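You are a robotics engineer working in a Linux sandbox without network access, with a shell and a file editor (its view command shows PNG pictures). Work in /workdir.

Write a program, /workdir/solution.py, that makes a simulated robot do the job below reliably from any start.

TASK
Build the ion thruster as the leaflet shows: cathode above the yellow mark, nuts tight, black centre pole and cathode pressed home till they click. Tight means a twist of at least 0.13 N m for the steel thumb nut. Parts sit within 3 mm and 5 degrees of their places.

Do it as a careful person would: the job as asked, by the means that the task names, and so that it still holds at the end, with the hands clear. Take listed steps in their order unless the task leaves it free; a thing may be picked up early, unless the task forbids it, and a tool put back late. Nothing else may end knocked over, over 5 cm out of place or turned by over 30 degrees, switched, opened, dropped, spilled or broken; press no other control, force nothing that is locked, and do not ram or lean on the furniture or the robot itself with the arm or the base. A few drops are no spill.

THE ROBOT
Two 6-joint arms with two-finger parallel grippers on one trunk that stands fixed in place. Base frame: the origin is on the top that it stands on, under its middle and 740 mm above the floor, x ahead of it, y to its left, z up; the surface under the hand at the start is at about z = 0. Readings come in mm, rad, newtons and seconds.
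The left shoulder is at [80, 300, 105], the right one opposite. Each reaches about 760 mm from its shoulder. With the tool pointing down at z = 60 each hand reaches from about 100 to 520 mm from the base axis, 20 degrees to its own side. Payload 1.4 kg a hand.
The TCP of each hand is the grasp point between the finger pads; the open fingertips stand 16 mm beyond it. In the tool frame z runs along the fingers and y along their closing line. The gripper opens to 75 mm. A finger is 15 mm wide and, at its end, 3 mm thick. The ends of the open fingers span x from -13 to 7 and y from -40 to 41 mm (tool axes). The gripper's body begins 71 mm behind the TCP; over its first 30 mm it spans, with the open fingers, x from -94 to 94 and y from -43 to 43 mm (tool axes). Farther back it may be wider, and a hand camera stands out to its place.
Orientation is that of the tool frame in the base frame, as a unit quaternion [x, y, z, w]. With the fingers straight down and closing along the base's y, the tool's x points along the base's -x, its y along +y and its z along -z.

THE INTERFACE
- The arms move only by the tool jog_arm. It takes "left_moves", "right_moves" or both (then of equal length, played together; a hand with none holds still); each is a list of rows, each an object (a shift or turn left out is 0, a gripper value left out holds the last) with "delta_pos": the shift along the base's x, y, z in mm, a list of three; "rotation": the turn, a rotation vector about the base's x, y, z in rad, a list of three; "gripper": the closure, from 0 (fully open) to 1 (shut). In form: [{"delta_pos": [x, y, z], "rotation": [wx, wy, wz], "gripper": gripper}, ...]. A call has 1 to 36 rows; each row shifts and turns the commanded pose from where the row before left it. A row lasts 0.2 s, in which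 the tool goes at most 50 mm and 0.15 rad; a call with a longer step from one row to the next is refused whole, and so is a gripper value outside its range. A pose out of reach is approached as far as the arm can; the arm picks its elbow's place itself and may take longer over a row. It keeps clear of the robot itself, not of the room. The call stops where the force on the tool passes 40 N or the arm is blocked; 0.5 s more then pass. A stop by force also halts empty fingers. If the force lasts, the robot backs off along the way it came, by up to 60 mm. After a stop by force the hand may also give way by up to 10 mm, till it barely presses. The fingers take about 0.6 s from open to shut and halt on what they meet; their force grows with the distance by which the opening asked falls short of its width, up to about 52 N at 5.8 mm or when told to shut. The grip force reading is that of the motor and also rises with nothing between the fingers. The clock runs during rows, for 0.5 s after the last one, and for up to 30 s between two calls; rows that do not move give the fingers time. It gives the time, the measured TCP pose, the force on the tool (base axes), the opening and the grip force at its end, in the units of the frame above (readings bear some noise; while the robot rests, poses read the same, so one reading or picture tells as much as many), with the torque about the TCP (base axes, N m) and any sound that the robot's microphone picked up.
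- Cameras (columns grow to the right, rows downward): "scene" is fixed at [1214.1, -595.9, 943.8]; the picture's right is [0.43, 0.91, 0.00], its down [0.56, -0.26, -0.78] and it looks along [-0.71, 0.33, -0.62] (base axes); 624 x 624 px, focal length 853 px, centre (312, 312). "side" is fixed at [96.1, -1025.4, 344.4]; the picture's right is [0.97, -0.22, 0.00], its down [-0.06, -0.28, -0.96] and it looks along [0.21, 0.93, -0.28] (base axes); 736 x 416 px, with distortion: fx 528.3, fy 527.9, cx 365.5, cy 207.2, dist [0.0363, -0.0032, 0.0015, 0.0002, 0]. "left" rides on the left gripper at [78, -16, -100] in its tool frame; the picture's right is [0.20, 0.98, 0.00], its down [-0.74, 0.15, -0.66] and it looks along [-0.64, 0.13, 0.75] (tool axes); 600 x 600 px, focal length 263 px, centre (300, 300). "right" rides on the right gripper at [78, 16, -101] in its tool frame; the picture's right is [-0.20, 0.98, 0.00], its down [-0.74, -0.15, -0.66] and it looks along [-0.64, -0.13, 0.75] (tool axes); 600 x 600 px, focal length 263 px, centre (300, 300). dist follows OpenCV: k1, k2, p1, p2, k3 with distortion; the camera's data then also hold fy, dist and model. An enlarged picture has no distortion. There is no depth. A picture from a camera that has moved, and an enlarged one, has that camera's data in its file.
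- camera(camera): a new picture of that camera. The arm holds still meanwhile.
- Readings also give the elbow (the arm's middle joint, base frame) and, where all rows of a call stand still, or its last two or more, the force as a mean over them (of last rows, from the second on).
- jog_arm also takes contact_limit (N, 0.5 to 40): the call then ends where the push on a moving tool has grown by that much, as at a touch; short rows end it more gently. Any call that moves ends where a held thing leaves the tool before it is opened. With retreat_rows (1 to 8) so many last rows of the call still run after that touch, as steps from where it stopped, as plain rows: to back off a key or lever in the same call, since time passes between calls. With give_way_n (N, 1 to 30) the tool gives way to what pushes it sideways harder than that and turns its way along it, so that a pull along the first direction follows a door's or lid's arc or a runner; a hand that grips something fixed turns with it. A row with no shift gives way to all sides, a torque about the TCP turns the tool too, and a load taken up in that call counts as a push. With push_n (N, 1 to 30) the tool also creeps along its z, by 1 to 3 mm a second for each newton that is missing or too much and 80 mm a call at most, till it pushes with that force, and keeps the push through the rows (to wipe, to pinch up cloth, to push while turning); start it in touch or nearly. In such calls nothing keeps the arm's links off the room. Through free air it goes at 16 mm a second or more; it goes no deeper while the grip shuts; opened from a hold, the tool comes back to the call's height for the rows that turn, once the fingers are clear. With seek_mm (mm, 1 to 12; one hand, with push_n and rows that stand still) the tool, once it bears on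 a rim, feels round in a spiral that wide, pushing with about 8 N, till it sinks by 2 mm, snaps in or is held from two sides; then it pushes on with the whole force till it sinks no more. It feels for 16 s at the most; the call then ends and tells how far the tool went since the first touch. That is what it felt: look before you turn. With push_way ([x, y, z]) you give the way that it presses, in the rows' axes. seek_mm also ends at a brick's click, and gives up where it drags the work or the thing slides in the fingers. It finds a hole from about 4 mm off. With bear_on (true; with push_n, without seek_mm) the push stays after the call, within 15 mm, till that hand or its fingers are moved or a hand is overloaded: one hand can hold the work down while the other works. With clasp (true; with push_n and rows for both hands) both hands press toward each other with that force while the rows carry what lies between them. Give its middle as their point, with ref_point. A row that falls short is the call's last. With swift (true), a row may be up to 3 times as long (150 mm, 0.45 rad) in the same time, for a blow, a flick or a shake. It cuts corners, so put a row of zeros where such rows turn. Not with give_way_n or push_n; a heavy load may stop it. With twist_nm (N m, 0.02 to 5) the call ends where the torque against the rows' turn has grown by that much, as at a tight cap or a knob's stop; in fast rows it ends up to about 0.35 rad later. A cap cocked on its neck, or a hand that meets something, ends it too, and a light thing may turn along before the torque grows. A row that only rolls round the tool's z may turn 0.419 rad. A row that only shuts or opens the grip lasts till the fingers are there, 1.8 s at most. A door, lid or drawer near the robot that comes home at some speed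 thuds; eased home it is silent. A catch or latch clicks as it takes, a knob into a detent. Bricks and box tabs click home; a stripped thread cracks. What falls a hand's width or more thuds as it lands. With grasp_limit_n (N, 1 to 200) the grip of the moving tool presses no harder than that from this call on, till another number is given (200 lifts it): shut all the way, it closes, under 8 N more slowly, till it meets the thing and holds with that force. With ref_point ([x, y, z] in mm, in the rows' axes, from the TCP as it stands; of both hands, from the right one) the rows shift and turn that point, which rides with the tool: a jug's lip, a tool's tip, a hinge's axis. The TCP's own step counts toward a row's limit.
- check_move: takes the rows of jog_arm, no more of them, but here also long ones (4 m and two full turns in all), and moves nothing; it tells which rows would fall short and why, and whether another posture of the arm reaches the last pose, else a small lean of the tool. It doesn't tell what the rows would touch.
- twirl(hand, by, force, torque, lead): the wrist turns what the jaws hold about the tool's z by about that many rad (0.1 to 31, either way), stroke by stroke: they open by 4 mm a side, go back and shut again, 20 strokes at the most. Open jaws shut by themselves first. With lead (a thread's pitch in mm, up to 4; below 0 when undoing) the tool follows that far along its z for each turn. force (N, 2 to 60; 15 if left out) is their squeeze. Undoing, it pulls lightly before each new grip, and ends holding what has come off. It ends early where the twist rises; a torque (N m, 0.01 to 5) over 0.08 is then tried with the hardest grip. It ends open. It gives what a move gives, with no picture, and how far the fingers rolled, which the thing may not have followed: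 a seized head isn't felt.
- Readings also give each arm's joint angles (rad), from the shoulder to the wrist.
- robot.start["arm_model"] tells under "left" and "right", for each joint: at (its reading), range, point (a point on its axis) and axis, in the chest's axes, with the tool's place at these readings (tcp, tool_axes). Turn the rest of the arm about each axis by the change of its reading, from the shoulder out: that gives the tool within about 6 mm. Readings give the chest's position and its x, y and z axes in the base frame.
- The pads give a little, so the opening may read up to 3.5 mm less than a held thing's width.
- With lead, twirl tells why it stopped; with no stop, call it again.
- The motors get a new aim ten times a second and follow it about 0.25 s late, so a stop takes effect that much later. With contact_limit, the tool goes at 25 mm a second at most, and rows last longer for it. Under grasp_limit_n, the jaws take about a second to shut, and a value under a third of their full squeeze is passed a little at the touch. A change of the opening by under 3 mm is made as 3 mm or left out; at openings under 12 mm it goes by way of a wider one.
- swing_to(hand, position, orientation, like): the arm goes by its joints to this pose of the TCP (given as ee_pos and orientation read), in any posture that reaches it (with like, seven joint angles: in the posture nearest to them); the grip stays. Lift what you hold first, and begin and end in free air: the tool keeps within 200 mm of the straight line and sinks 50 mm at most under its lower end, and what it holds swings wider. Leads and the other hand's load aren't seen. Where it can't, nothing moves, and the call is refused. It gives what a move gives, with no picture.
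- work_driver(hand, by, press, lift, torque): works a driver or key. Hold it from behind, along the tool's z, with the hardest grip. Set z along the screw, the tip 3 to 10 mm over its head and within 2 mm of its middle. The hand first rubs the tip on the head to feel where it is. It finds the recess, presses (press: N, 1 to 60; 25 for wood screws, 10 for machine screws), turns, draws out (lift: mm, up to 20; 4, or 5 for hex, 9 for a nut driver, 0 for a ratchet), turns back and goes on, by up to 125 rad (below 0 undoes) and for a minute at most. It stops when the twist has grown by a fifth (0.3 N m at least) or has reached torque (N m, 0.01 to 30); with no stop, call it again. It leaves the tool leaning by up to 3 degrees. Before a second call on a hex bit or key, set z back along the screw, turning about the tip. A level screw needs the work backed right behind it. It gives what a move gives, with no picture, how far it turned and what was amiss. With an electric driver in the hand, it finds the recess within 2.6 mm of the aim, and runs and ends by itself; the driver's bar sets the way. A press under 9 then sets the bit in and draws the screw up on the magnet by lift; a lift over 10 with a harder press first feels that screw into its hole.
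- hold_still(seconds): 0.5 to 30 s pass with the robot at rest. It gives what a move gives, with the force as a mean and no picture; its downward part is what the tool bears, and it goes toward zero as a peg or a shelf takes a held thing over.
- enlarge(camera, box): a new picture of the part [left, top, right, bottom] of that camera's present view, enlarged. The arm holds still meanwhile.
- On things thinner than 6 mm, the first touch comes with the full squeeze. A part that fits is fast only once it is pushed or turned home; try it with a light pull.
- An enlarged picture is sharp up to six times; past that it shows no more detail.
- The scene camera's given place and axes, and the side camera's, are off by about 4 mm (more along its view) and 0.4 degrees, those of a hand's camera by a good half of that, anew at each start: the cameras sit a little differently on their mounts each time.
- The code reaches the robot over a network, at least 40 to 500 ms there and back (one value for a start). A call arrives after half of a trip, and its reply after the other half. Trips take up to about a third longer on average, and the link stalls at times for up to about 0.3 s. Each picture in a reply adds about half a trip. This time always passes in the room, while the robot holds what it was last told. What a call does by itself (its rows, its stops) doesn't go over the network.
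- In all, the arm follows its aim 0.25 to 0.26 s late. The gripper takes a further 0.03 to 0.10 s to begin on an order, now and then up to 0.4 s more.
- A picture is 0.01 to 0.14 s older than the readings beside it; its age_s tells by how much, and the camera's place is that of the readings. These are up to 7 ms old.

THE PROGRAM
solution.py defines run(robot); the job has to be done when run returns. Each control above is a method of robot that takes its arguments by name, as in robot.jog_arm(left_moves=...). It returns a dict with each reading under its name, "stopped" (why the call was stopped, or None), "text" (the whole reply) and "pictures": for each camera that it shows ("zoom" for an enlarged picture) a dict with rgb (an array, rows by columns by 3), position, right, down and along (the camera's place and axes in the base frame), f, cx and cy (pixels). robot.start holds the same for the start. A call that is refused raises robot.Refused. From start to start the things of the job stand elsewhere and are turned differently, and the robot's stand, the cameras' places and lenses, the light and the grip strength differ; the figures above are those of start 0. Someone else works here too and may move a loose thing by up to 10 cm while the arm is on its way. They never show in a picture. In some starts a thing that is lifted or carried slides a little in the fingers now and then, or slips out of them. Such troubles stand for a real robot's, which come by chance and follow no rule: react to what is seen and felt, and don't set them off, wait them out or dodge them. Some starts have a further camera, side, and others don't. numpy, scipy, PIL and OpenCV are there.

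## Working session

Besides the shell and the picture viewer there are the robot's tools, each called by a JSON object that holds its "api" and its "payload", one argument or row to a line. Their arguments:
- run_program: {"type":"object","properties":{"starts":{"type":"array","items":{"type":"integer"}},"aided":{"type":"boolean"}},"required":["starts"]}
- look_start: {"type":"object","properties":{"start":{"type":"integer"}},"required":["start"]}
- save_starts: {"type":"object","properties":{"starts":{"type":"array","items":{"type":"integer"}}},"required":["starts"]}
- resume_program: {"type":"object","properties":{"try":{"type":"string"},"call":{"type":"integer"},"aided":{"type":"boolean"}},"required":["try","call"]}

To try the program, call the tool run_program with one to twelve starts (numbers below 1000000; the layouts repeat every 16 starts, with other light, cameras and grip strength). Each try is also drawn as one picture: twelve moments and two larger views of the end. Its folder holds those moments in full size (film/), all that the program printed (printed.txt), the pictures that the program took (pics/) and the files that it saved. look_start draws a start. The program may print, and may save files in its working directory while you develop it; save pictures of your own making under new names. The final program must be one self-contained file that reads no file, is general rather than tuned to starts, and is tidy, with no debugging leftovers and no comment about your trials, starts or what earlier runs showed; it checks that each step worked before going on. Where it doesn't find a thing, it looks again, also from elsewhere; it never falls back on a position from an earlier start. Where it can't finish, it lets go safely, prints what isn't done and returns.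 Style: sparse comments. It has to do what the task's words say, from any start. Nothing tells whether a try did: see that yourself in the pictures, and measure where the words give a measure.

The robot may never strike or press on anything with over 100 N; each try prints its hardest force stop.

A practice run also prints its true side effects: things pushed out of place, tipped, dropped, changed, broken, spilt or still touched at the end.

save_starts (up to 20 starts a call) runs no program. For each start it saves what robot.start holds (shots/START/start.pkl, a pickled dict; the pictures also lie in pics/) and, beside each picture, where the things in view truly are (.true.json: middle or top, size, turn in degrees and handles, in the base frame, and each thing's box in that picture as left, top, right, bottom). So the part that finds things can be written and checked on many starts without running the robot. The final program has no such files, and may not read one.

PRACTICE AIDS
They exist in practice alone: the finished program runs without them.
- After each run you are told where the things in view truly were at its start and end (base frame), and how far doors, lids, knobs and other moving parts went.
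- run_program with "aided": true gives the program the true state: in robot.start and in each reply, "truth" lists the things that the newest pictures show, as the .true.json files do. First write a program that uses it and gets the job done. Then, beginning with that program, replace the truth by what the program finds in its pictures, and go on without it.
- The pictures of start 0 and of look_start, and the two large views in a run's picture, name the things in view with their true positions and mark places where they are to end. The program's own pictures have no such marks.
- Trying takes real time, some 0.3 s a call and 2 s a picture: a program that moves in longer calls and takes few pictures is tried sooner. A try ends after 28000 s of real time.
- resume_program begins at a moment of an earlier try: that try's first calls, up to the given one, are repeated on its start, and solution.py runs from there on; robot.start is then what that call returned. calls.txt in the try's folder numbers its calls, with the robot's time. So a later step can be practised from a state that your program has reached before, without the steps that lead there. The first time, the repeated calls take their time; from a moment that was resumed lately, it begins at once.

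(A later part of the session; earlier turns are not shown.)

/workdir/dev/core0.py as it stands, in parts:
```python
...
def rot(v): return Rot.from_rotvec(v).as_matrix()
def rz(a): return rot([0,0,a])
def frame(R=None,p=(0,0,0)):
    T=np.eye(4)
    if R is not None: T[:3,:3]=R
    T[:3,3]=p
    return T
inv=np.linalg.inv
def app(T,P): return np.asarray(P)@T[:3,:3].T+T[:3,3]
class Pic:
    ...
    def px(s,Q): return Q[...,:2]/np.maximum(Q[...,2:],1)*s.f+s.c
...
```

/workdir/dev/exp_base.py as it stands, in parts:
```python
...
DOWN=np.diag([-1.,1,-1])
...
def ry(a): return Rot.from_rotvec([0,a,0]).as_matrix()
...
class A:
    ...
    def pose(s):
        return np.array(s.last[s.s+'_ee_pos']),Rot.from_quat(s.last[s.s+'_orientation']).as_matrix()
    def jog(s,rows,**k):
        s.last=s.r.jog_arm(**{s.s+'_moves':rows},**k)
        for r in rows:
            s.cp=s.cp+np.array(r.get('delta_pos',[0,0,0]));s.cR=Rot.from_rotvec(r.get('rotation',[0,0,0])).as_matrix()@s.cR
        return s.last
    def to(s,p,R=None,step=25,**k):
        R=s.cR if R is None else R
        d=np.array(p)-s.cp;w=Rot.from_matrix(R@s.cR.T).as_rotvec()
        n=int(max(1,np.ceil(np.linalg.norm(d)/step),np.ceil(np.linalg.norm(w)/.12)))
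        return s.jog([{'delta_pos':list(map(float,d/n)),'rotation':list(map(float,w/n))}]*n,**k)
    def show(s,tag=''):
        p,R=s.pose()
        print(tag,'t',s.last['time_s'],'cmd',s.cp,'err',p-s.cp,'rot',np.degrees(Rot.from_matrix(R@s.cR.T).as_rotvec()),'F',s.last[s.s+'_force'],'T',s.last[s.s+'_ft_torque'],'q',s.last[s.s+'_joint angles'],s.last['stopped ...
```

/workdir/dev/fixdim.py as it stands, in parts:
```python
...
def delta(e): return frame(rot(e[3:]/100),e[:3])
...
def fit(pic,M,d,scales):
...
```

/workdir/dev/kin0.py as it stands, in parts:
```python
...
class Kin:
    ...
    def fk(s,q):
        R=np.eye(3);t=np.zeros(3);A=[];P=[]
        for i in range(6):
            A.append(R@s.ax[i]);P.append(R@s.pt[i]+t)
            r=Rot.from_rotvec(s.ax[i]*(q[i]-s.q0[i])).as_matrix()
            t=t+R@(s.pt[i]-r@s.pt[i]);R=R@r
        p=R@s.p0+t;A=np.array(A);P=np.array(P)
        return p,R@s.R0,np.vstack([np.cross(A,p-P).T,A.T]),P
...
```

View /workdir/pics/a.png

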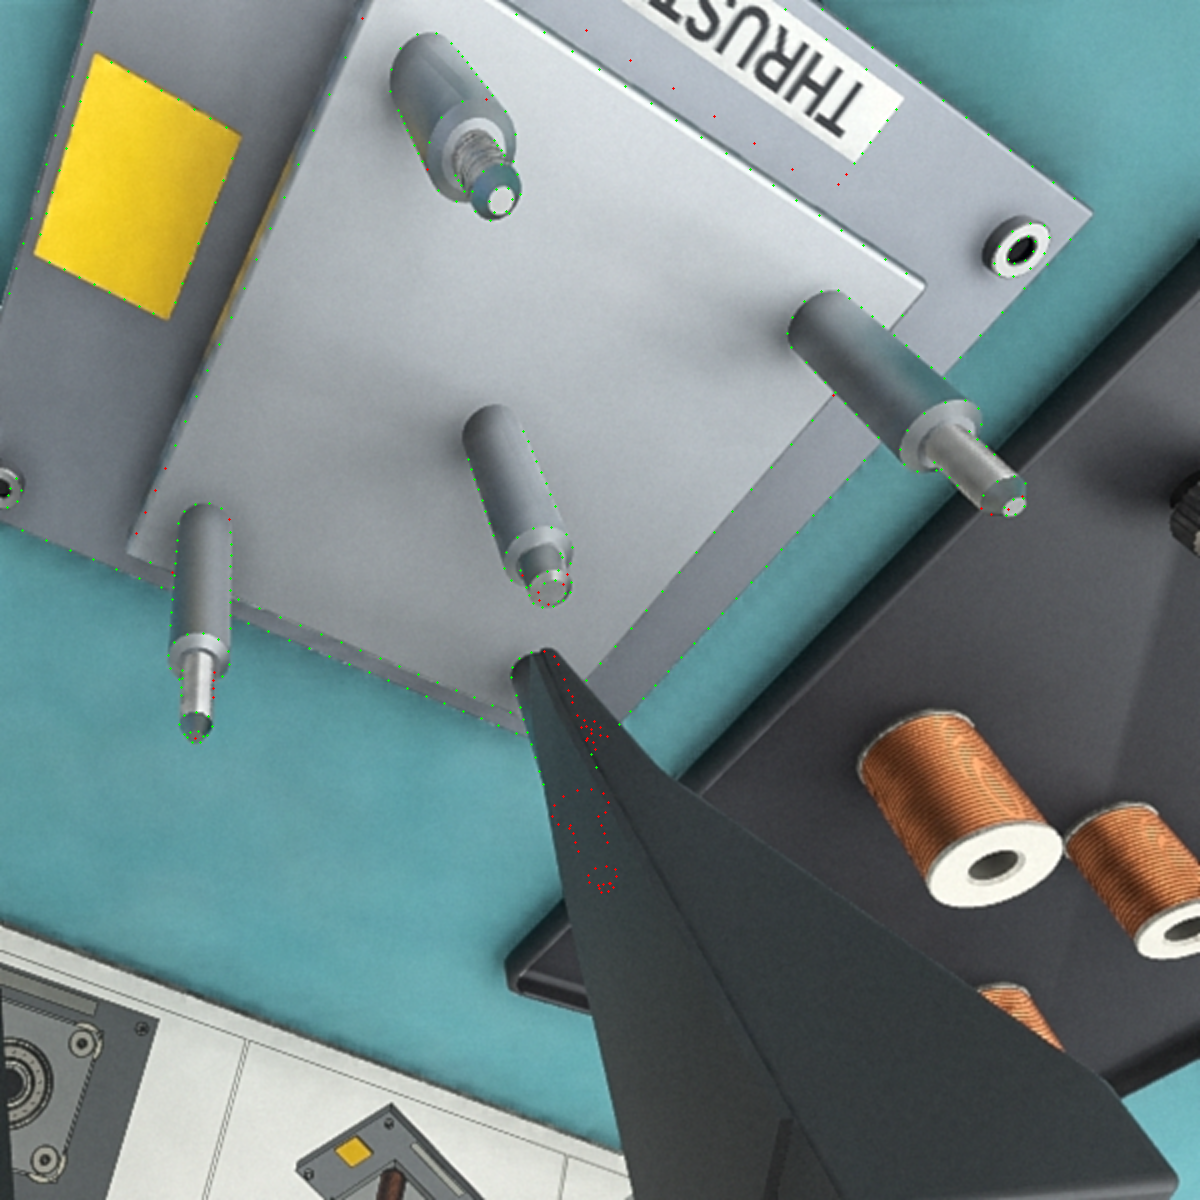

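```bash
cd /workdir/dev; cat > err1.py <<'EOF'
from core0 import *
from kin0 import Kin
L=pickle.load(open('../runs/005_start3/cal3.pkl','rb'));d,V=pickle.load(open('V2.pkl','rb'))
st=pickle.load(open('../shots/3/start.pkl','rb'))
F=frame(rz(-1.66),[364.6,-53.4,0])
for i,M in V:
    l=L[i];s=l['side'];pic=Pic(l['zoom']);Tt=frame(Rot.from_quat(l['last'][s+'_orientation']).as_matrix(),l['last'][s+'_ee_pos'])
    X=inv(Tt)@pic.T;true=F@inv(M)@inv(X);q=np.array(l['last'][s+'_joint angles'])[[0,1,3,4,5,6]]
    k=Kin(st['arm_model'][s],np.array(l['last']['chest position']));p,R,J,_=k.fk(q)
    w=Rot.from_matrix(true[:3,:3]@Tt[:3,:3].T).as_rotvec();dp=true[:3,3]-Tt[:3,3]
    dq=np.linalg.solve(J,np.r_[dp,w])
    print(i,s[0],q,'dp',dp,'w',np.degrees(w),'dq',np.degrees(dq),'fk',(p-Tt[:3,3]).round(1),X[:3,3] if i in(0,1,24,25) else '')
EOF
python3 err1.py
```

```text
0 r [0.56 0.62 0.99 1.53 1.57 0.03] dp [ 6.2   6.75 -2.38] w [ 1.1  -4.46  1.96] dq [ 1.1  -2.89  4.47 -5.95  1.41 -0.87] fk [-0.2 -0.3 -0.1] [  78.1    15.2  -100.01]
1 r [0.54 0.49 1.13 1.51 1.57 0.02] dp [ 5.69  7.47 -2.53] w [ 1.1  -4.48  2.05] dq [ 1.31 -2.62  3.76 -5.54  1.36 -0.75] fk [ 0.1 -0.3 -0.1] [ 78.36  15.13 -99.94]
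2 r [0.56 0.62 0.98 1.53 1.57 0.03] dp [ 6.77  5.9  -2.7 ] w [ 1.15 -4.48  1.79] dq [ 0.93 -2.99  4.7  -6.13  1.38 -0.87] fk [ 0.4 -0.2  0.3] 
3 r [0.56 0.66 0.9  1.48 1.56 0.04] dp [ 6.97  5.71 -0.85] w [ 0.94 -4.58  1.74] dq [ 0.9  -3.19  5.11 -6.29  1.54 -0.99] fk [-0.1  0.3  0.2] 
4 r [0.56 0.61 0.99 1.52 1.57 0.03] dp [ 6.45  6.35 -2.73] w [ 1.13 -4.44  1.83] dq [ 1.01 -2.9   4.57 -6.04  1.39 -0.83] fk [0.2 0.1 0.4] 
5 r [0.65 0.59 1.03 1.51 1.57 0.13] dp [ 5.37  9.16 -3.08] w [ 1.48 -4.34  2.04] dq [ 1.35 -2.44  3.83 -5.73  1.46 -0.7 ] fk [ 0.2 -0.4 -0.1] 
6 r [0.56 0.61 0.99 1.53 1.57 0.04] dp [ 6.74  6.05 -2.62] w [ 1.12 -4.5   1.82] dq [ 0.97 -2.91  4.54 -6.04  1.41 -0.87] fk [-0.1  0.1 -0.5] 
7 r [ 0.46  0.65  0.95  1.53  1.57 -0.06] dp [ 7.45  3.87 -2.3 ] w [ 0.74 -4.56  1.83] dq [ 0.74 -3.25  5.15 -6.31  1.35 -1.11] fk [-0.1 -0.2 -0.2] 
8 r [0.56 0.62 0.99 1.52 1.57 0.03] dp [ 6.05  6.96 -2.74] w [ 1.11 -4.49  2.03] dq [ 1.14 -2.96  4.67 -6.11  1.42 -0.9 ] fk [-0.2 -0.2  0. ] 
9 r [ 0.62  0.58  1.04  1.51  1.57 -0.59] dp [ 6.67  7.93 -1.94] w [ 1.39 -4.23  1.78] dq [ 1.05 -2.53  3.97 -5.69  1.33 -0.74] fk [ 0.2 -0.   0. ] 
10 r [ 0.67  0.45  1.25  1.45  1.57 -1.35] dp [5.2  9.92 0.6 ] w [ 1.64 -4.19  1.76] dq [ 1.29 -2.31  3.28 -5.27  1.33 -0.47] fk [-0.1 -0.1  0.3] 
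11 r [ 0.62  0.57  1.06  1.5   1.57 -0.6 ] dp [ 5.29  9.89 -1.41] w [ 1.43 -4.27  2.1 ] dq [ 1.41 -2.57  3.91 -5.64  1.33 -0.71] fk [ 0.3 -0.2  0.3] 
12 r [0.56 0.62 0.99 1.53 1.57 0.03] dp [ 6.    7.36 -2.68] w [ 1.15 -4.41  2.05] dq [ 1.16 -2.85  4.49 -5.99  1.36 -0.89] fk [ 0.  -0.1 -0. ] 
13 r [0.49 0.57 1.07 1.5  1.57 0.66] dp [ 5.65  5.16 -2.5 ] w [ 0.89 -4.51  2.1 ] dq [ 0.98 -2.88  4.36 -5.88  1.33 -1.12] fk [-0.1 -0.6  0.1] 
14 r [0.45 0.43 1.27 1.43 1.57 1.42] dp [ 4.36  4.35 -0.43] w [ 0.59 -4.67  2.09] dq [ 0.99 -2.83  3.81 -5.46  1.48 -1.1 ] fk [ 0.7 -0.3  0.3] 
15 r [0.48 0.56 1.07 1.5  1.57 0.67] dp [ 6.57  3.59 -1.96] w [ 0.86 -4.63  1.8 ] dq [ 0.73 -2.98  4.37 -5.89  1.39 -1.07] fk [ 0.2 -0.5 -0. ] 
16 r [0.55 0.62 0.99 1.53 1.57 0.04] dp [ 6.86  5.44 -2.44] w [ 1.1  -4.51  1.75] dq [ 0.89 -3.    4.67 -6.08  1.43 -0.87] fk [-0.1 -0.2  0.2] 
17 r [0.54 0.36 1.26 1.27 1.52 0.03] dp [5.83 7.07 2.1 ] w [ 0.56 -4.76  1.8 ] dq [ 1.36 -2.36  2.98 -4.96  1.79 -0.91] fk [-0.1 -0.2  0.4] 
18 r [0.53 0.2  1.52 0.94 1.48 0.03] dp [4.77 5.72 6.58] w [ 0.09 -5.    1.35] dq [ 1.4  -2.25  2.34 -4.35  2.18 -1.13] fk [-0.1 -0.1  0.6] 
19 r [ 0.39  0.54  1.06  1.49  1.13 -0.16] dp [ 6.31  3.71 -2.93] w [ 0.55 -5.71  1.81] dq [ 0.93 -3.4   4.83 -6.46  1.6  -1.07] fk [-0.  -0.3  0.3] 
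20 r [0.71 0.38 1.26 1.29 1.97 0.18] dp [3.39 8.66 2.39] w [ 0.91 -3.51  1.5 ] dq [ 1.37 -1.69  2.26 -4.02  1.55 -0.5 ] fk [0.1 0.1 0.2] 
21 r [ 0.48  0.34  1.22  1.49  1.14 -1.56] dp [5.9  7.96 3.62] w [ 0.96 -5.59  1.74] dq [ 1.42 -3.08  3.63 -5.73  1.68 -0.54] fk [-0.1  0.  -0.1] 
22 r [0.62 0.19 1.42 1.28 1.95 1.59] dp [2.44 6.49 6.13] w [ 0.7 -3.8  1.5] dq [ 1.28 -2.13  2.13 -3.75  1.53 -0.65] fk [-0.2 -0.2  0.3] 
23 r [0.53 0.26 1.24 1.34 1.52 0.02] dp [5.54 6.61 4.01] w [ 0.55 -4.92  1.59] dq [ 1.43 -2.47  2.68 -4.7   1.86 -0.76] fk [-0.3 -0.3  0. ] 
24 l [0.52 0.6  1.   1.53 1.57 0.05] dp [ 7.3  -3.11 -3.72] w [0.56 1.04 1.62] dq [-0.3   3.64 -4.78  2.32 -0.01  1.32] fk [0.6 0.1 0.2] [  78.76  -16.21 -101.89]
25 l [0.5  0.48 1.14 1.52 1.57 0.03] dp [ 6.55 -3.55 -3.77] w [0.59 1.08 1.51] dq [-0.17  3.17 -3.65  1.7   0.    1.34] fk [ 0.1  0.3 -0.5] [  78.97  -16.34 -101.87]
26 l [0.53 0.65 0.92 1.47 1.55 0.06] dp [ 7.58 -2.12 -4.11] w [0.61 1.3  1.71] dq [-0.42  4.12 -5.74  3.01 -0.    1.29] fk [ 0.4  0.  -0.3] 
27 l [ 0.45  0.65  0.93  1.53  1.57 -0.01] dp [ 7.39 -3.26 -3.95] w [0.48 1.31 1.61] dq [-0.24  4.23 -5.85  3.01 -0.1   1.38] fk [-0.   0.1  0.6] 
28 l [0.63 0.55 1.1  1.47 1.57 0.17] dp [ 6.33 -3.32 -5.29] w [0.77 1.17 1.52] dq [-0.33  3.31 -3.71  1.79 -0.04  1.2 ] fk [-0.4 -0.4  0.5] 
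30 l [ 0.65  0.45  1.24  1.45  1.54 -1.31] dp [ 6.34  3.69 -4.64] w [0.84 1.09 1.75] dq [-1.05  2.35 -2.31  1.32  0.01  0.7 ] fk [-0.1 -0.1 -0.5] 
31 l [0.51 0.34 1.29 1.24 1.49 0.05] dp [ 5.78 -3.9  -4.92] w [0.36 1.58 1.23] dq [-0.12  3.02 -3.06  1.5  -0.15  1.2 ] fk [ 0.3 -0.4  0.4] 
32 l [0.49 0.18 1.54 0.91 1.42 0.06] dp [ 5.87 -3.56 -5.55] w [0.23 1.93 0.99] dq [-0.16  2.96 -2.71  1.41 -0.23  1.08] fk [ 0.2  0.1 -0.5] 
33 l [0.69 0.31 1.35 1.2  1.94 0.2 ] dp [ 7.33 -1.45 -6.55] w [0.09 0.99 1.39] dq [-0.79  2.58 -2.13  0.66 -0.37  0.79] fk [0.1 0.3 0.1] 
34 l [ 0.37  0.55  1.04  1.5   1.12 -0.12] dp [ 7.05 -3.1  -0.82] w [0.8  1.75 1.53] dq [-0.05  3.59 -5.17  2.79  0.18  1.64] fk [ 0.3 -0.  -0.1] 
36 l [ 0.45  0.38  1.17  1.52  1.09 -1.48] dp [ 6.36  2.08 -3.78] w [0.85 1.86 1.5 ] dq [-0.72  2.88 -3.25  2.    0.01  0.89] fk [ 0.5 -0.4 -0.3] 
```

```bash
cd /workdir/dev; cat > err2.py <<'EOF'
from core0 import *
from kin0 import Kin
L=pickle.load(open('../runs/005_start3/cal3.pkl','rb'));d,V=pickle.load(open('V2.pkl','rb'))
st=pickle.load(open('../shots/3/start.pkl','rb'))
O=[]
for i,M in V:
    l=L[i];s=l['side'];pic=Pic(l['zoom']);Tt=frame(Rot.from_quat(l['last'][s+'_orientation']).as_matrix(),l['last'][s+'_ee_pos'])
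    q=np.array(l['last'][s+'_joint angles'])[[0,1,3,4,5,6]];qp=np.array(L[i-1]['last'][s+'_joint angles'])[[0,1,3,4,5,6]]
    k=Kin(st['arm_model'][s],np.array(l['last']['chest position']));p,R,J,P=k.fk(q)
    ms=[(1.5,(P[1]+P[2])/2,2),(1.0,(P[2]+P[3])/2,3),(.4,P[4],4),(.9,p-110*R[:,2],6)]
    tau=np.array([sum(m*9.81e-3*np.cross(c-P[j],[0,0,-1])@J[3:,j] for m,c,n in ms if j<n) for j in range(6)])
    O.append((s=='left',pic.T,Tt,J,tau,np.sign(q-qp),inv(M),i))
def res(x,mode,show=False):
    F=frame(rz(x[2]),[x[0],x[1],x[3]]);out=[]
    for l,C,Tt,J,tau,sg,M,i in O:
        a=x[4+24*l:28+24*l];dq=np.radians(a[:6]+a[12:18]*tau+a[18:24]*sg);e=J@dq
        T=frame(rot(e[3:])@Tt[:3,:3],Tt[:3,3]+e[:3])@frame(rot(np.radians(a[9:12])),a[6:9])
        Tm=F@M@inv(inv(Tt)@C)
        r=np.r_[Tm[:3,3]-T[:3,3],np.degrees(Rot.from_matrix(Tm[:3,:3]@T[:3,:3].T).as_rotvec())]
        if show:print(i,r)
        out+=list(r/[.3,.3,.3,.08,.08,.08])
    for l in (0,1):
        a=x[4+24*l:28+24*l];out+=list(a/np.r_[[1]*6,[4]*3,[4]*3,[.2 if mode>0 else 1e-4]*6,[.3 if mode>1 else 1e-4]*6])
    return np.array(out)
for mode in (0,1,2):
    r=least_squares(res,np.r_[364,-53,-1.66,0,np.zeros(48)],args=(mode,),x_scale='jac')
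    print(mode,r.x[:4],np.degrees(r.x[2]),(r.fun[:-48].reshape(-1,6)*[.3,.3,.3,.08,.08,.08]).std(0));print(r.x[4:].reshape(-1,6))
res(r.x,2,False)
EOF
python3 err2.py
```

```text
0 [368.33 -40.82  -1.61  -3.45] -92.36108018117888 [0.58 0.66 0.47 0.08 0.11 0.14]
[[ 2.38  0.12  0.5  -5.1   1.15  0.4 ]
 [-0.93 -1.72 -0.28 -0.01  0.06 -2.76]
 [-0.    0.    0.    0.    0.    0.  ]
 [-0.   -0.    0.   -0.   -0.   -0.  ]
 [-2.4   0.38  1.16 -0.3  -0.2   0.68]
 [ 1.07 -3.97  0.6  -0.16  0.11 -1.22]
 [ 0.   -0.    0.    0.   -0.   -0.  ]
 [-0.   -0.    0.   -0.   -0.   -0.  ]]
1 [369.01 -41.45  -1.61  -5.37] -92.44997095102401 [0.48 0.62 0.47 0.06 0.08 0.14]
[[ 2.24 -0.38 -0.48 -5.15  1.13  1.1 ]
 [-0.1  -2.22  1.56 -0.03  0.2  -3.5 ]
 [ 0.    0.07  0.21  0.39  0.42  0.03]
 [-0.   -0.    0.   -0.   -0.   -0.  ]
 [-2.39  0.56  0.1  -0.32 -0.22  0.28]
 [ 1.48 -4.19  1.81 -0.17  0.15 -1.56]
 [-0.    0.02  0.17  0.32  0.01 -0.02]
 [-0.   -0.    0.    0.   -0.   -0.  ]]
2 [369.86 -41.3   -1.61  -4.01] -92.4858038960174 [0.44 0.53 0.39 0.06 0.07 0.1 ]
[[ 2.21  0.02 -0.65 -4.96  1.17  0.58]
 [-0.26 -1.85  0.38 -0.04  0.18 -2.97]
 [ 0.    0.05  0.15  0.32  0.4   0.01]
 [-0.08 -0.    0.05  0.02 -0.02 -0.05]
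 [-2.44  0.79 -0.37 -0.19 -0.18  0.32]
 [ 1.35 -4.09  0.42 -0.11  0.12 -1.44]
 [-0.    0.02  0.2   0.2   0.07 -0.07]
 [-0.08 -0.05  0.    0.   -0.01 -0.1 ]]
```

```bash
cd /workdir/dev; cat > err3.py <<'EOF'
from fixdim import *
from PIL import Image
def load(f):
    d=json.load(open(f+'.json'));d['rgb']=np.array(Image.open(f+'.png').convert('RGB'));return Pic(d)
z5,z6,z7=[load(f'../runs/002_start3/pics/00{i}_zoom') for i in (5,6,7)]
ob=[(z7,(257,89),(483,225,48)),(z7,(410,119),(479,145,48)),(z7,(148,208),(409,263,48)),(z7,(443,267),(403,113,48)),(z7,(296,242),(406,188,42)),(z7,(108,371),(331,270,20)),(z7,(209,392),(329,218,20)),(z7,(312,413),(327,166,20)),(z7,(415,435),(325,114,20)),(z6,(227,136),(375,-233,22)),(z6,(200,394),(240,-222,52)),(z6,(355,464),(226,-303,20))]
r=least_squares(lambda e:np.r_[np.concatenate([p.px(app(inv(p.T@delta(e)),P))-uv for p,uv,P in ob]),e/[4,4,8,.7,.7,.7]],np.zeros(6));print(r.x,r.fun)
d,V=pickle.load(open('V2.pkl','rb'));C=z5.T@delta(r.x)
M,q=fit(z5,inv(z5.T)@frame(rz(-1.66),[364.6,-53.4,0]),d,(10,6,4,3,2));F=C@M;print(q,F[:3,3],np.degrees(Rot.from_matrix(F[:3,:3]).as_rotvec()))
EOF
python3 err3.py
```

```text
[-1.22 -1.49 -8.9  -0.16 -0.54 -0.72] [ 0.01 -0.95  0.36 -0.03  0.57  0.48  0.97 -0.14  0.87  0.21 -1.17  0.88 -0.4   0.53 -0.8   0.34 -0.38 -0.68  0.64  0.44 -0.82 -1.42  0.18  0.38 -0.31 -0.37 -1.11 -0.22 -0.77 -1.03]
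0.4155629139072848 [360.48 -48.65   0.53] [ -0.48   1.74 -94.62]
```

```bash
cd /workdir/dev; cat > err4.py <<'EOF'
exec(open('err2.py').read().split('def res')[0])
def res(x,pr,show=False):
    F=frame(rz(x[2]),[x[0],x[1],x[3]]);out=[]
    for l,C,Tt,J,tau,sg,M,i in O:
        a=x[4+30*l:34+30*l];dq=np.radians(a[:6]+a[12:18]*tau+a[18:24]*sg);e=J@dq
        T=frame(rot(np.radians(a[27:30]))@rot(e[3:])@Tt[:3,:3],Tt[:3,3]+e[:3]+a[24:27])@frame(rot(np.radians(a[9:12])),a[6:9])
        Tm=F@M@inv(inv(Tt)@C)
        r=np.r_[Tm[:3,3]-T[:3,3],np.degrees(Rot.from_matrix(Tm[:3,:3]@T[:3,:3].T).as_rotvec())]
        if show:print(i,r)
        out+=list(r/[.3,.3,.3,.08,.08,.08])
    for l in (0,1): out+=list(x[4+30*l:34+30*l]/np.repeat(pr,3))
    return np.r_[out,(x[:4]-[362,-49,np.radians(-94.6),0])/[2,2,.003,.2]]
n=1e-4
for name,pr in dict(joint_tool=[3,3,30,4,.3,.3,.3,.3,n,n],joint_base=[3,3,2,.3,.3,.3,.3,.3,30,n],tool_only=[.5,.5,4,4,.3,.3,.3,.3,n,n],world_rot=[.5,.5,4,.3,.3,.3,.3,.3,4,4],all=[3,3,30,4,.3,.3,.3,.3,30,4]).items():
    r=least_squares(res,np.r_[364,-53,-1.66,0,np.zeros(60)],args=(pr,),x_scale='jac')
    print(name,round(r.cost),r.x[:4],np.degrees(r.x[2]),(r.fun[:-64].reshape(-1,6)*[.3,.3,.3,.08,.08,.08]).std(0));print(r.x[4:].reshape(-1,30))
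EOF
python3 err4.py
```

```text
joint_tool 254 [369.09 -43.91  -1.62  -0.13] -92.90989178364825 [0.44 0.59 0.41 0.06 0.07 0.09]
[[ 1.92 -0.55 -0.26 -4.33  1.13  1.71 -0.25 -2.71  0.25 -0.02  0.19 -3.97 -0.    0.07  0.01  0.4   0.54  0.05 -0.07 -0.    0.05  0.01 -0.03 -0.05 -0.    0.    0.   -0.   -0.   -0.  ]
 [-2.11  1.45 -3.03  0.78 -0.18 -0.14  1.05 -4.47 -0.32 -0.1   0.14 -1.81 -0.    0.    0.45  0.04  0.   -0.23 -0.11 -0.04  0.02  0.    0.   -0.11  0.   -0.    0.    0.    0.    0.  ]]
joint_base 180 [362.06 -49.03  -1.65  -0.  ] -94.50126426412479 [0.42 0.55 0.41 0.06 0.06 0.1 ]
[[  0.15  -0.09  -0.93  -4.57   1.35  -2.27  -0.25   0.3    0.15  -0.05   0.19  -0.16  -0.     0.06   0.14   0.32   0.49   0.03  -0.08   0.     0.07   0.03  -0.02  -0.05 -15.96   3.85   2.2   -0.
   -0.     0.  ]
 [ -0.61   0.82   1.04  -1.38  -0.1    1.6    1.68  -3.09   1.2   -0.05   0.12   0.02   0.     0.01   0.15   0.26   0.17  -0.09  -0.08  -0.07  -0.02  -0.01  -0.01  -0.1    3.24   2.02  10.03   0.
   -0.    -0.  ]]
tool_only 321 [368.56 -43.2   -1.62  -0.06] -92.81705182642779 [0.44 0.6  0.4  0.06 0.08 0.09]
[[ 2.07 -0.45 -0.37 -4.16  1.18  0.21 -0.16 -1.54  0.6  -0.01  0.17 -2.42  0.    0.06 -0.01  0.44  0.53  0.09 -0.07  0.01  0.07  0.01 -0.03 -0.05 -0.    0.   -0.   -0.   -0.   -0.  ]
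 [-2.14  1.26 -1.07  0.51 -0.18  0.06  0.94 -4.26 -0.78 -0.11  0.15 -1.68  0.   -0.01  0.14  0.21 -0.01 -0.23 -0.1  -0.04  0.02  0.    0.   -0.11  0.   -0.    0.    0.    0.    0.  ]]
world_rot 187 [363.75 -50.03  -1.65   0.  ] -94.48509690134776 [0.4  0.55 0.27 0.05 0.05 0.08]
[[ -0.08  -0.04  -0.96  -3.44   0.66  -1.57  -0.4   -0.38  -0.08  -0.01   0.16  -0.6   -0.     0.04  -0.06   0.43   0.47  -0.04  -0.07   0.01   0.07   0.02  -0.03  -0.04 -12.7    3.43  -2.7   -0.54
   -0.45   0.43]
 [ -0.83   0.01  -0.2   -0.61  -0.73   1.27   1.6   -3.1    1.01  -0.05   0.05  -0.44   0.     0.03   0.25   0.14  -0.12  -0.12  -0.06  -0.07  -0.    -0.    -0.01  -0.05   5.72   0.69   2.1    0.95
    0.35  -0.27]]
all 126 [362.06 -49.03  -1.65  -0.  ] -94.6040789720447 [0.39 0.49 0.28 0.05 0.05 0.08]
[[ -0.41  -0.35  -1.31  -4.93   0.67  -0.19  -0.3   -1.41   0.48  -0.02   0.16  -2.08   0.     0.05   0.26   0.17   0.28  -0.08  -0.07   0.     0.04   0.02  -0.02  -0.05 -17.85   4.88   0.93  -0.86
    0.16   0.54]
 [ -0.85  -0.    -0.12  -1.05  -0.77   0.76   1.65  -3.52   1.35  -0.07   0.05  -1.02   0.     0.04   0.31   0.1   -0.14  -0.12  -0.06  -0.07  -0.01  -0.01  -0.01  -0.04   3.81   1.93   4.15   1.
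    0.38  -0.48]]
```

```bash
cd /workdir; cat dev/exp_base.py > solution.py; cat >> solution.py <<'EOF'
def run(robot):
    log=[]
    def snap(a,tag,P=None,half=60,cam=None):
        side=cam or a.s
        c=robot.camera(camera=side)['pictures'][side];z=None
        if P is not None:
            d=np.array(P)-c['position'];zz=d@c['along'];u=c['f']*(d@c['right'])/zz+300;v=c['f']*(d@c['down'])/zz+300
            if side=='right': u+=5;v-=8
            u=int(np.clip(u,half,600-half));v=int(np.clip(v,half,600-half))
            z=robot.enlarge(camera=side,box=[u-half,v-half,u+half,v+half])['pictures']['zoom']
        log.append(dict(tag=tag,side=side,last={k:v for k,v in a.last.items() if k!='pictures'},pic=c,zoom=z))
    def go(a,p,R):
        a.cp,a.cR=a.pose();a.to(p,R);a.show()
    a=A(robot,'right');b=A(robot,'left')
    for tag,P,half in (('ring',(375,-233,13),70),('plate',(343,-352,10),130),('block',(338,-392,20),60),('pole',(226,-303,12),50),('holder',(218,-371,16),60),('channel',(240,-222,30),90),('cathode',(272,-137,8),75)):
        az=np.arctan2(P[1]+300,P[0]-60)
        go(a,[P[0],P[1],85],rz(az)@DOWN);snap(a,tag,P,half)
        go(a,[P[0]-25*np.cos(az),P[1]-25*np.sin(az),95],rz(az)@ry(-.35)@DOWN);snap(a,tag,P,half)
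    for tag,P,half in (('coil',(403,113,26),65),('small',(406,188,23),60),('nut',(325,114,12),50)):
        az=np.arctan2(P[1]-300,P[0]-60)
        go(b,[P[0],P[1],85],rz(az)@DOWN);snap(b,tag,P,half)
        go(b,[P[0]-25*np.cos(az),P[1]-25*np.sin(az),95],rz(az)@ry(-.35)@DOWN);snap(b,tag,P,half)
    go(a,[250,-250,120],DOWN);go(b,[250,250,120],DOWN)
    go(a,[200,-110,110],rz(1.57+.7)@DOWN);go(b,[200,130,110],rz(-1.57)@DOWN)
    for g in (0,.33,.66,1):
        for h in (a,b):
            h.jog([{'gripper':g}]*3)
            snap(h,'finger')
            z=robot.enlarge(camera=h.s,box=[190,190,410,410])['pictures']['zoom'];log[-1]['zoom']=z
    a.jog([{'gripper':0}]*3);b.jog([{'gripper':0}]*3)
    go(b,[200,60,90],rz(-1.57)@ry(-.5)@DOWN)
    for y in (2.3,1.57,.7,0):
        go(a,[190,-110,70],rz(y)@DOWN);snap(a,'side',[190,-110,110],110,'left')
    pickle.dump(log,open('parts3.pkl','wb'))
EOF
```

```text
(no output)
```

{"api": "run_program", "payload": {
  "starts": [3]
}}

```text
start 3: the program ran to its end; ended at 82 s after 103 calls; force stops 0; side effects: none; picture: runs/006_start3/film.png
truly, at the start (base frame, mm): small coil middle [406.0, 188.0, 23.0], turned -92.0 degrees; ceramic channel middle [240.0, -222.0, 28.0], turned -97.0 degrees; anode ring middle [375.0, -233.0, 13.0], turned -97.0 degrees; large coil middle [409.0, 263.0, 26.0], turned -92.0 degrees; large coil middle [403.0, 113.0, 26.0], turned -92.0 degrees; large coil middle [483.0, 225.0, 26.0], turned -92.0 degrees; large coil middle [479.0, 145.0, 26.0], turned -92.0 degrees; pole plate middle [343.0, -352.0, 16.0], turned -97.0 degrees; steel thumb nut middle [331.0, 270.0, 12.0], turned -92.0 degrees; steel thumb nut middle [329.0, 218.0, 12.0], turned -92.0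 degrees; steel thumb nut middle [327.0, 166.0, 12.0], turned -92.0 degrees; steel thumb nut middle [325.0, 114.0, 12.0], turned -92.0 degrees; centre pole middle [226.0, -303.0, 12.0], turned -97.0 degrees; hollow cathode middle [272.0, -137.0, 8.0], turned -82.0 degrees; blue kit tray middle [298.0, -302.0, 6.0], turned -97.0 degrees; black kit tray middle [406.0, 188.0, 6.0], turned -92.0 degrees
truly, at the end (base frame, mm): small coil middle [406.0, 188.0, 23.0], turned -92.0 degrees; ceramic channel middle [240.0, -222.0, 28.0], turned -97.0 degrees; anode ring middle [375.0, -233.0, 13.0], turned -97.0 degrees; large coil middle [409.0, 263.0, 26.0], turned -92.0 degrees; large coil middle [403.0, 113.0, 26.0], turned -92.0 degrees; large coil middle [483.0, 225.0, 26.0], turned -92.0 degrees; large coil middle [479.0, 145.0, 26.0], turned -92.0 degrees; pole plate middle [343.0, -352.0, 16.0], turned -97.0 degrees; steel thumb nut middle [331.0, 270.0, 12.0], turned -92.0 degrees; steel thumb nut middle [329.0, 218.0, 12.0], turned -92.0 degrees; steel thumb nut middle [327.0, 166.0, 12.0], turned -92.0 degrees; steel thumb nut middle [325.0, 114.0, 12.0], turned -92.0 degrees; centre pole middle [226.0, -303.0, 12.0], turned -97.0 degrees; hollow cathode middle [272.0, -137.0, 8.0], turned -82.0 degrees; blue kit tray middle [298.0, -302.0, 6.0], turned -97.0 degrees; black kit tray middle [406.0, 188.0, 6.0], turned -92.0 degrees
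01] q [0.499, 0.656, 0.0, 1.11, 1.37, 1.569, 0.002] None
 t 33.5 cmd [381.05 124.97  95.  ] err [-0.35  0.63 -0.4 ] rot [ 0.4   0.58 -0.05] F [2.2, -1.2, 0.8] T [0.06, 0.0, -0.05] q [0.497, 0.213, 0.0, 1.707, 0.883, 1.571, -0.002] None
 t 35.6 cmd [406. 188.  85.] err [ 1.3 -1.   1.1] rot [-0.33 -0.64 -0.25] F [-0.8, 0.5, 0.3] T [0.04, -0.02, -0.01] q [0.314, 0.534, 0.0, 1.299, 1.297, 1.569, -0.005] None
 t 37.5 cmd [382.22 195.7   95.  ] err [-0.12  1.1  -0.2 ] rot [0.06 0.59 0.29] F [2.3, -0.7, 0.1] T [0.02, 0.04, 0.02] q [0.309, 0.112, 0.0, 1.824, 0.866, 1.571, 0.002] None
 t 39.8 cmd [325. 114.  85.] err [-1.2  1.   1.3] rot [ 0.3  -0.58 -0.1 ] F [-1.6, 1.1, -0.2] T [-0.01, -0.01, -0.02] q [0.616, 0.365, 0.0, 1.546, 1.227, 1.581, 0.003] None
 t 41.8 cmd [304.54 128.36  95.  ] err [ 0.46 -0.96 -2.  ] rot [-0.2  0.3 -0.1] F [1.3, -1.0, 0.5] T [0.01, 0.01, -0.03] q [0.609, -0.038, 0.0, 1.988, 0.845, 1.562, -0.002] None
 t 44.4 cmd [ 250. -250.  120.] err [ 0.6 -1.3  0.9] rot [-0.34 -0.11 -0.11] F [-1.2, 0.1, -0.2] T [-0.05, -0.01, 0.01] q [0.208, -0.124, 0.0, 1.958, 1.307, 1.576, 0.209] None
 t 46.3 cmd [250. 250. 120.] err [ 0.5 -1.7  1.2] rot [-0.11 -0.   -0.11] F [0.7, 0.4, -0.9] T [0.0, 0.02, -0.03] q [0.216, -0.122, 0.0, 1.955, 1.307, 1.571, 0.215] None
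 t 50.8 cmd [ 200. -110.  110.] err [-1.6 -0.7 -1.3] rot [-0.3  -0.11 -0.22] F [0.5, -1.5, -0.5] T [-0.01, 0.02, -0.02] q [1.114, -0.084, 0.0, 1.97, 1.258, 1.574, -1.152] None
 t 54.4 cmd [200. 130. 110.] err [1.1 5.8 0.7] rot [ 0.08 -0.08  4.41] F [-0.6, 0.8, 1.8] T [-0.01, 0.01, 0.0] q [0.965, -0.068, 0.0, 1.95, 1.262, 1.574, -0.527] None
 t 75.7 cmd [200.  60.  90.] err [-0.6  1.7 -1.6] rot [ 0.42  0.04 -0.22] F [1.3, -2.4, 1.2] T [0.04, -0.01, 0.0] q [0.958, -0.213, 0.0, 2.182, 0.761, 1.295, -0.559] None
 t 76.7 cmd [ 190. -110.   70.] err [ 0.3 -0.9  1. ] rot [-0.26 -0.01  0.06] F [0.0, 0.2, -0.3] T [-0.06, -0.01, -0.02] q [1.145, -0.08, 0.0, 2.119, 1.107, 1.573, -1.157] None
 t 78.6 cmd [ 190. -110.   70.] err [-0.1  0.3 -0.7] rot [-0.16 -0.16 30.56] F [-0.7, -0.5, -0.6] T [0.0, 0.02, -0.01] q [1.133, -0.049, 0.0, 2.096, 1.094, 1.574, -0.97] None
 t 80.0 cmd [ 190. -110.   70.] err [-0.1  0.3 -0.7] rot [-0.23 -0.09 80.4 ] F [-0.9, -1.1, -0.4] T [-0.01, 0.02, -0.03] q [1.133, -0.049, 0.0, 2.096, 1.094, 1.574, -0.97] None
 t 81.4 cmd [ 190. -110.   70.] err [-0.1  0.3 -0.7] rot [ -0.28   0.   120.51] F [-0.8, -1.1, -0.3] T [0.02, 0.04, 0.02] q [1.133, -0.049, 0.0, 2.096, 1.094, 1.574, -0.97] None
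```

```bash
cd /workdir; python3 -c "
import pickle,numpy as np,cv2
L=pickle.load(open('runs/006_start3/parts3.pkl','rb'))
print([(i,l['tag']) for i,l in enumerate(L)])
ims=[cv2.resize(l['zoom']['rgb'],(400,400),interpolation=cv2.INTER_AREA) for l in L[:20]]
cv2.imwrite('pics/a.png',np.vstack([np.hstack(ims[i*5:i*5+5]) for i in range(4)])[...,::-1])
ims=[L[i]['pic']['rgb'] for i in (20,22,26,29)]+[L[i]['zoom']['rgb'] for i in (20,24,26,29)]
cv2.imwrite('pics/b.png',cv2.resize(np.vstack([np.hstack(ims[i*4:i*4+4]) for i in range(2)])[...,::-1],None,fx=.8,fy=.8,interpolation=cv2.INTER_AREA))
"
```

```text
[(0, 'ring'), (1, 'ring'), (2, 'plate'), (3, 'plate'), (4, 'block'), (5, 'block'), (6, 'pole'), (7, 'pole'), (8, 'holder'), (9, 'holder'), (10, 'channel'), (11, 'channel'), (12, 'cathode'), (13, 'cathode'), (14, 'coil'), (15, 'coil'), (16, 'small'), (17, 'small'), (18, 'nut'), (19, 'nut'), (20, 'finger'), (21, 'finger'), (22, 'finger'), (23, 'finger'), (24, 'finger'), (25, 'finger'), (26, 'finger'), (27, 'finger'), (28, 'side'), (29, 'side'), (30, 'side'), (31, 'side')]
```

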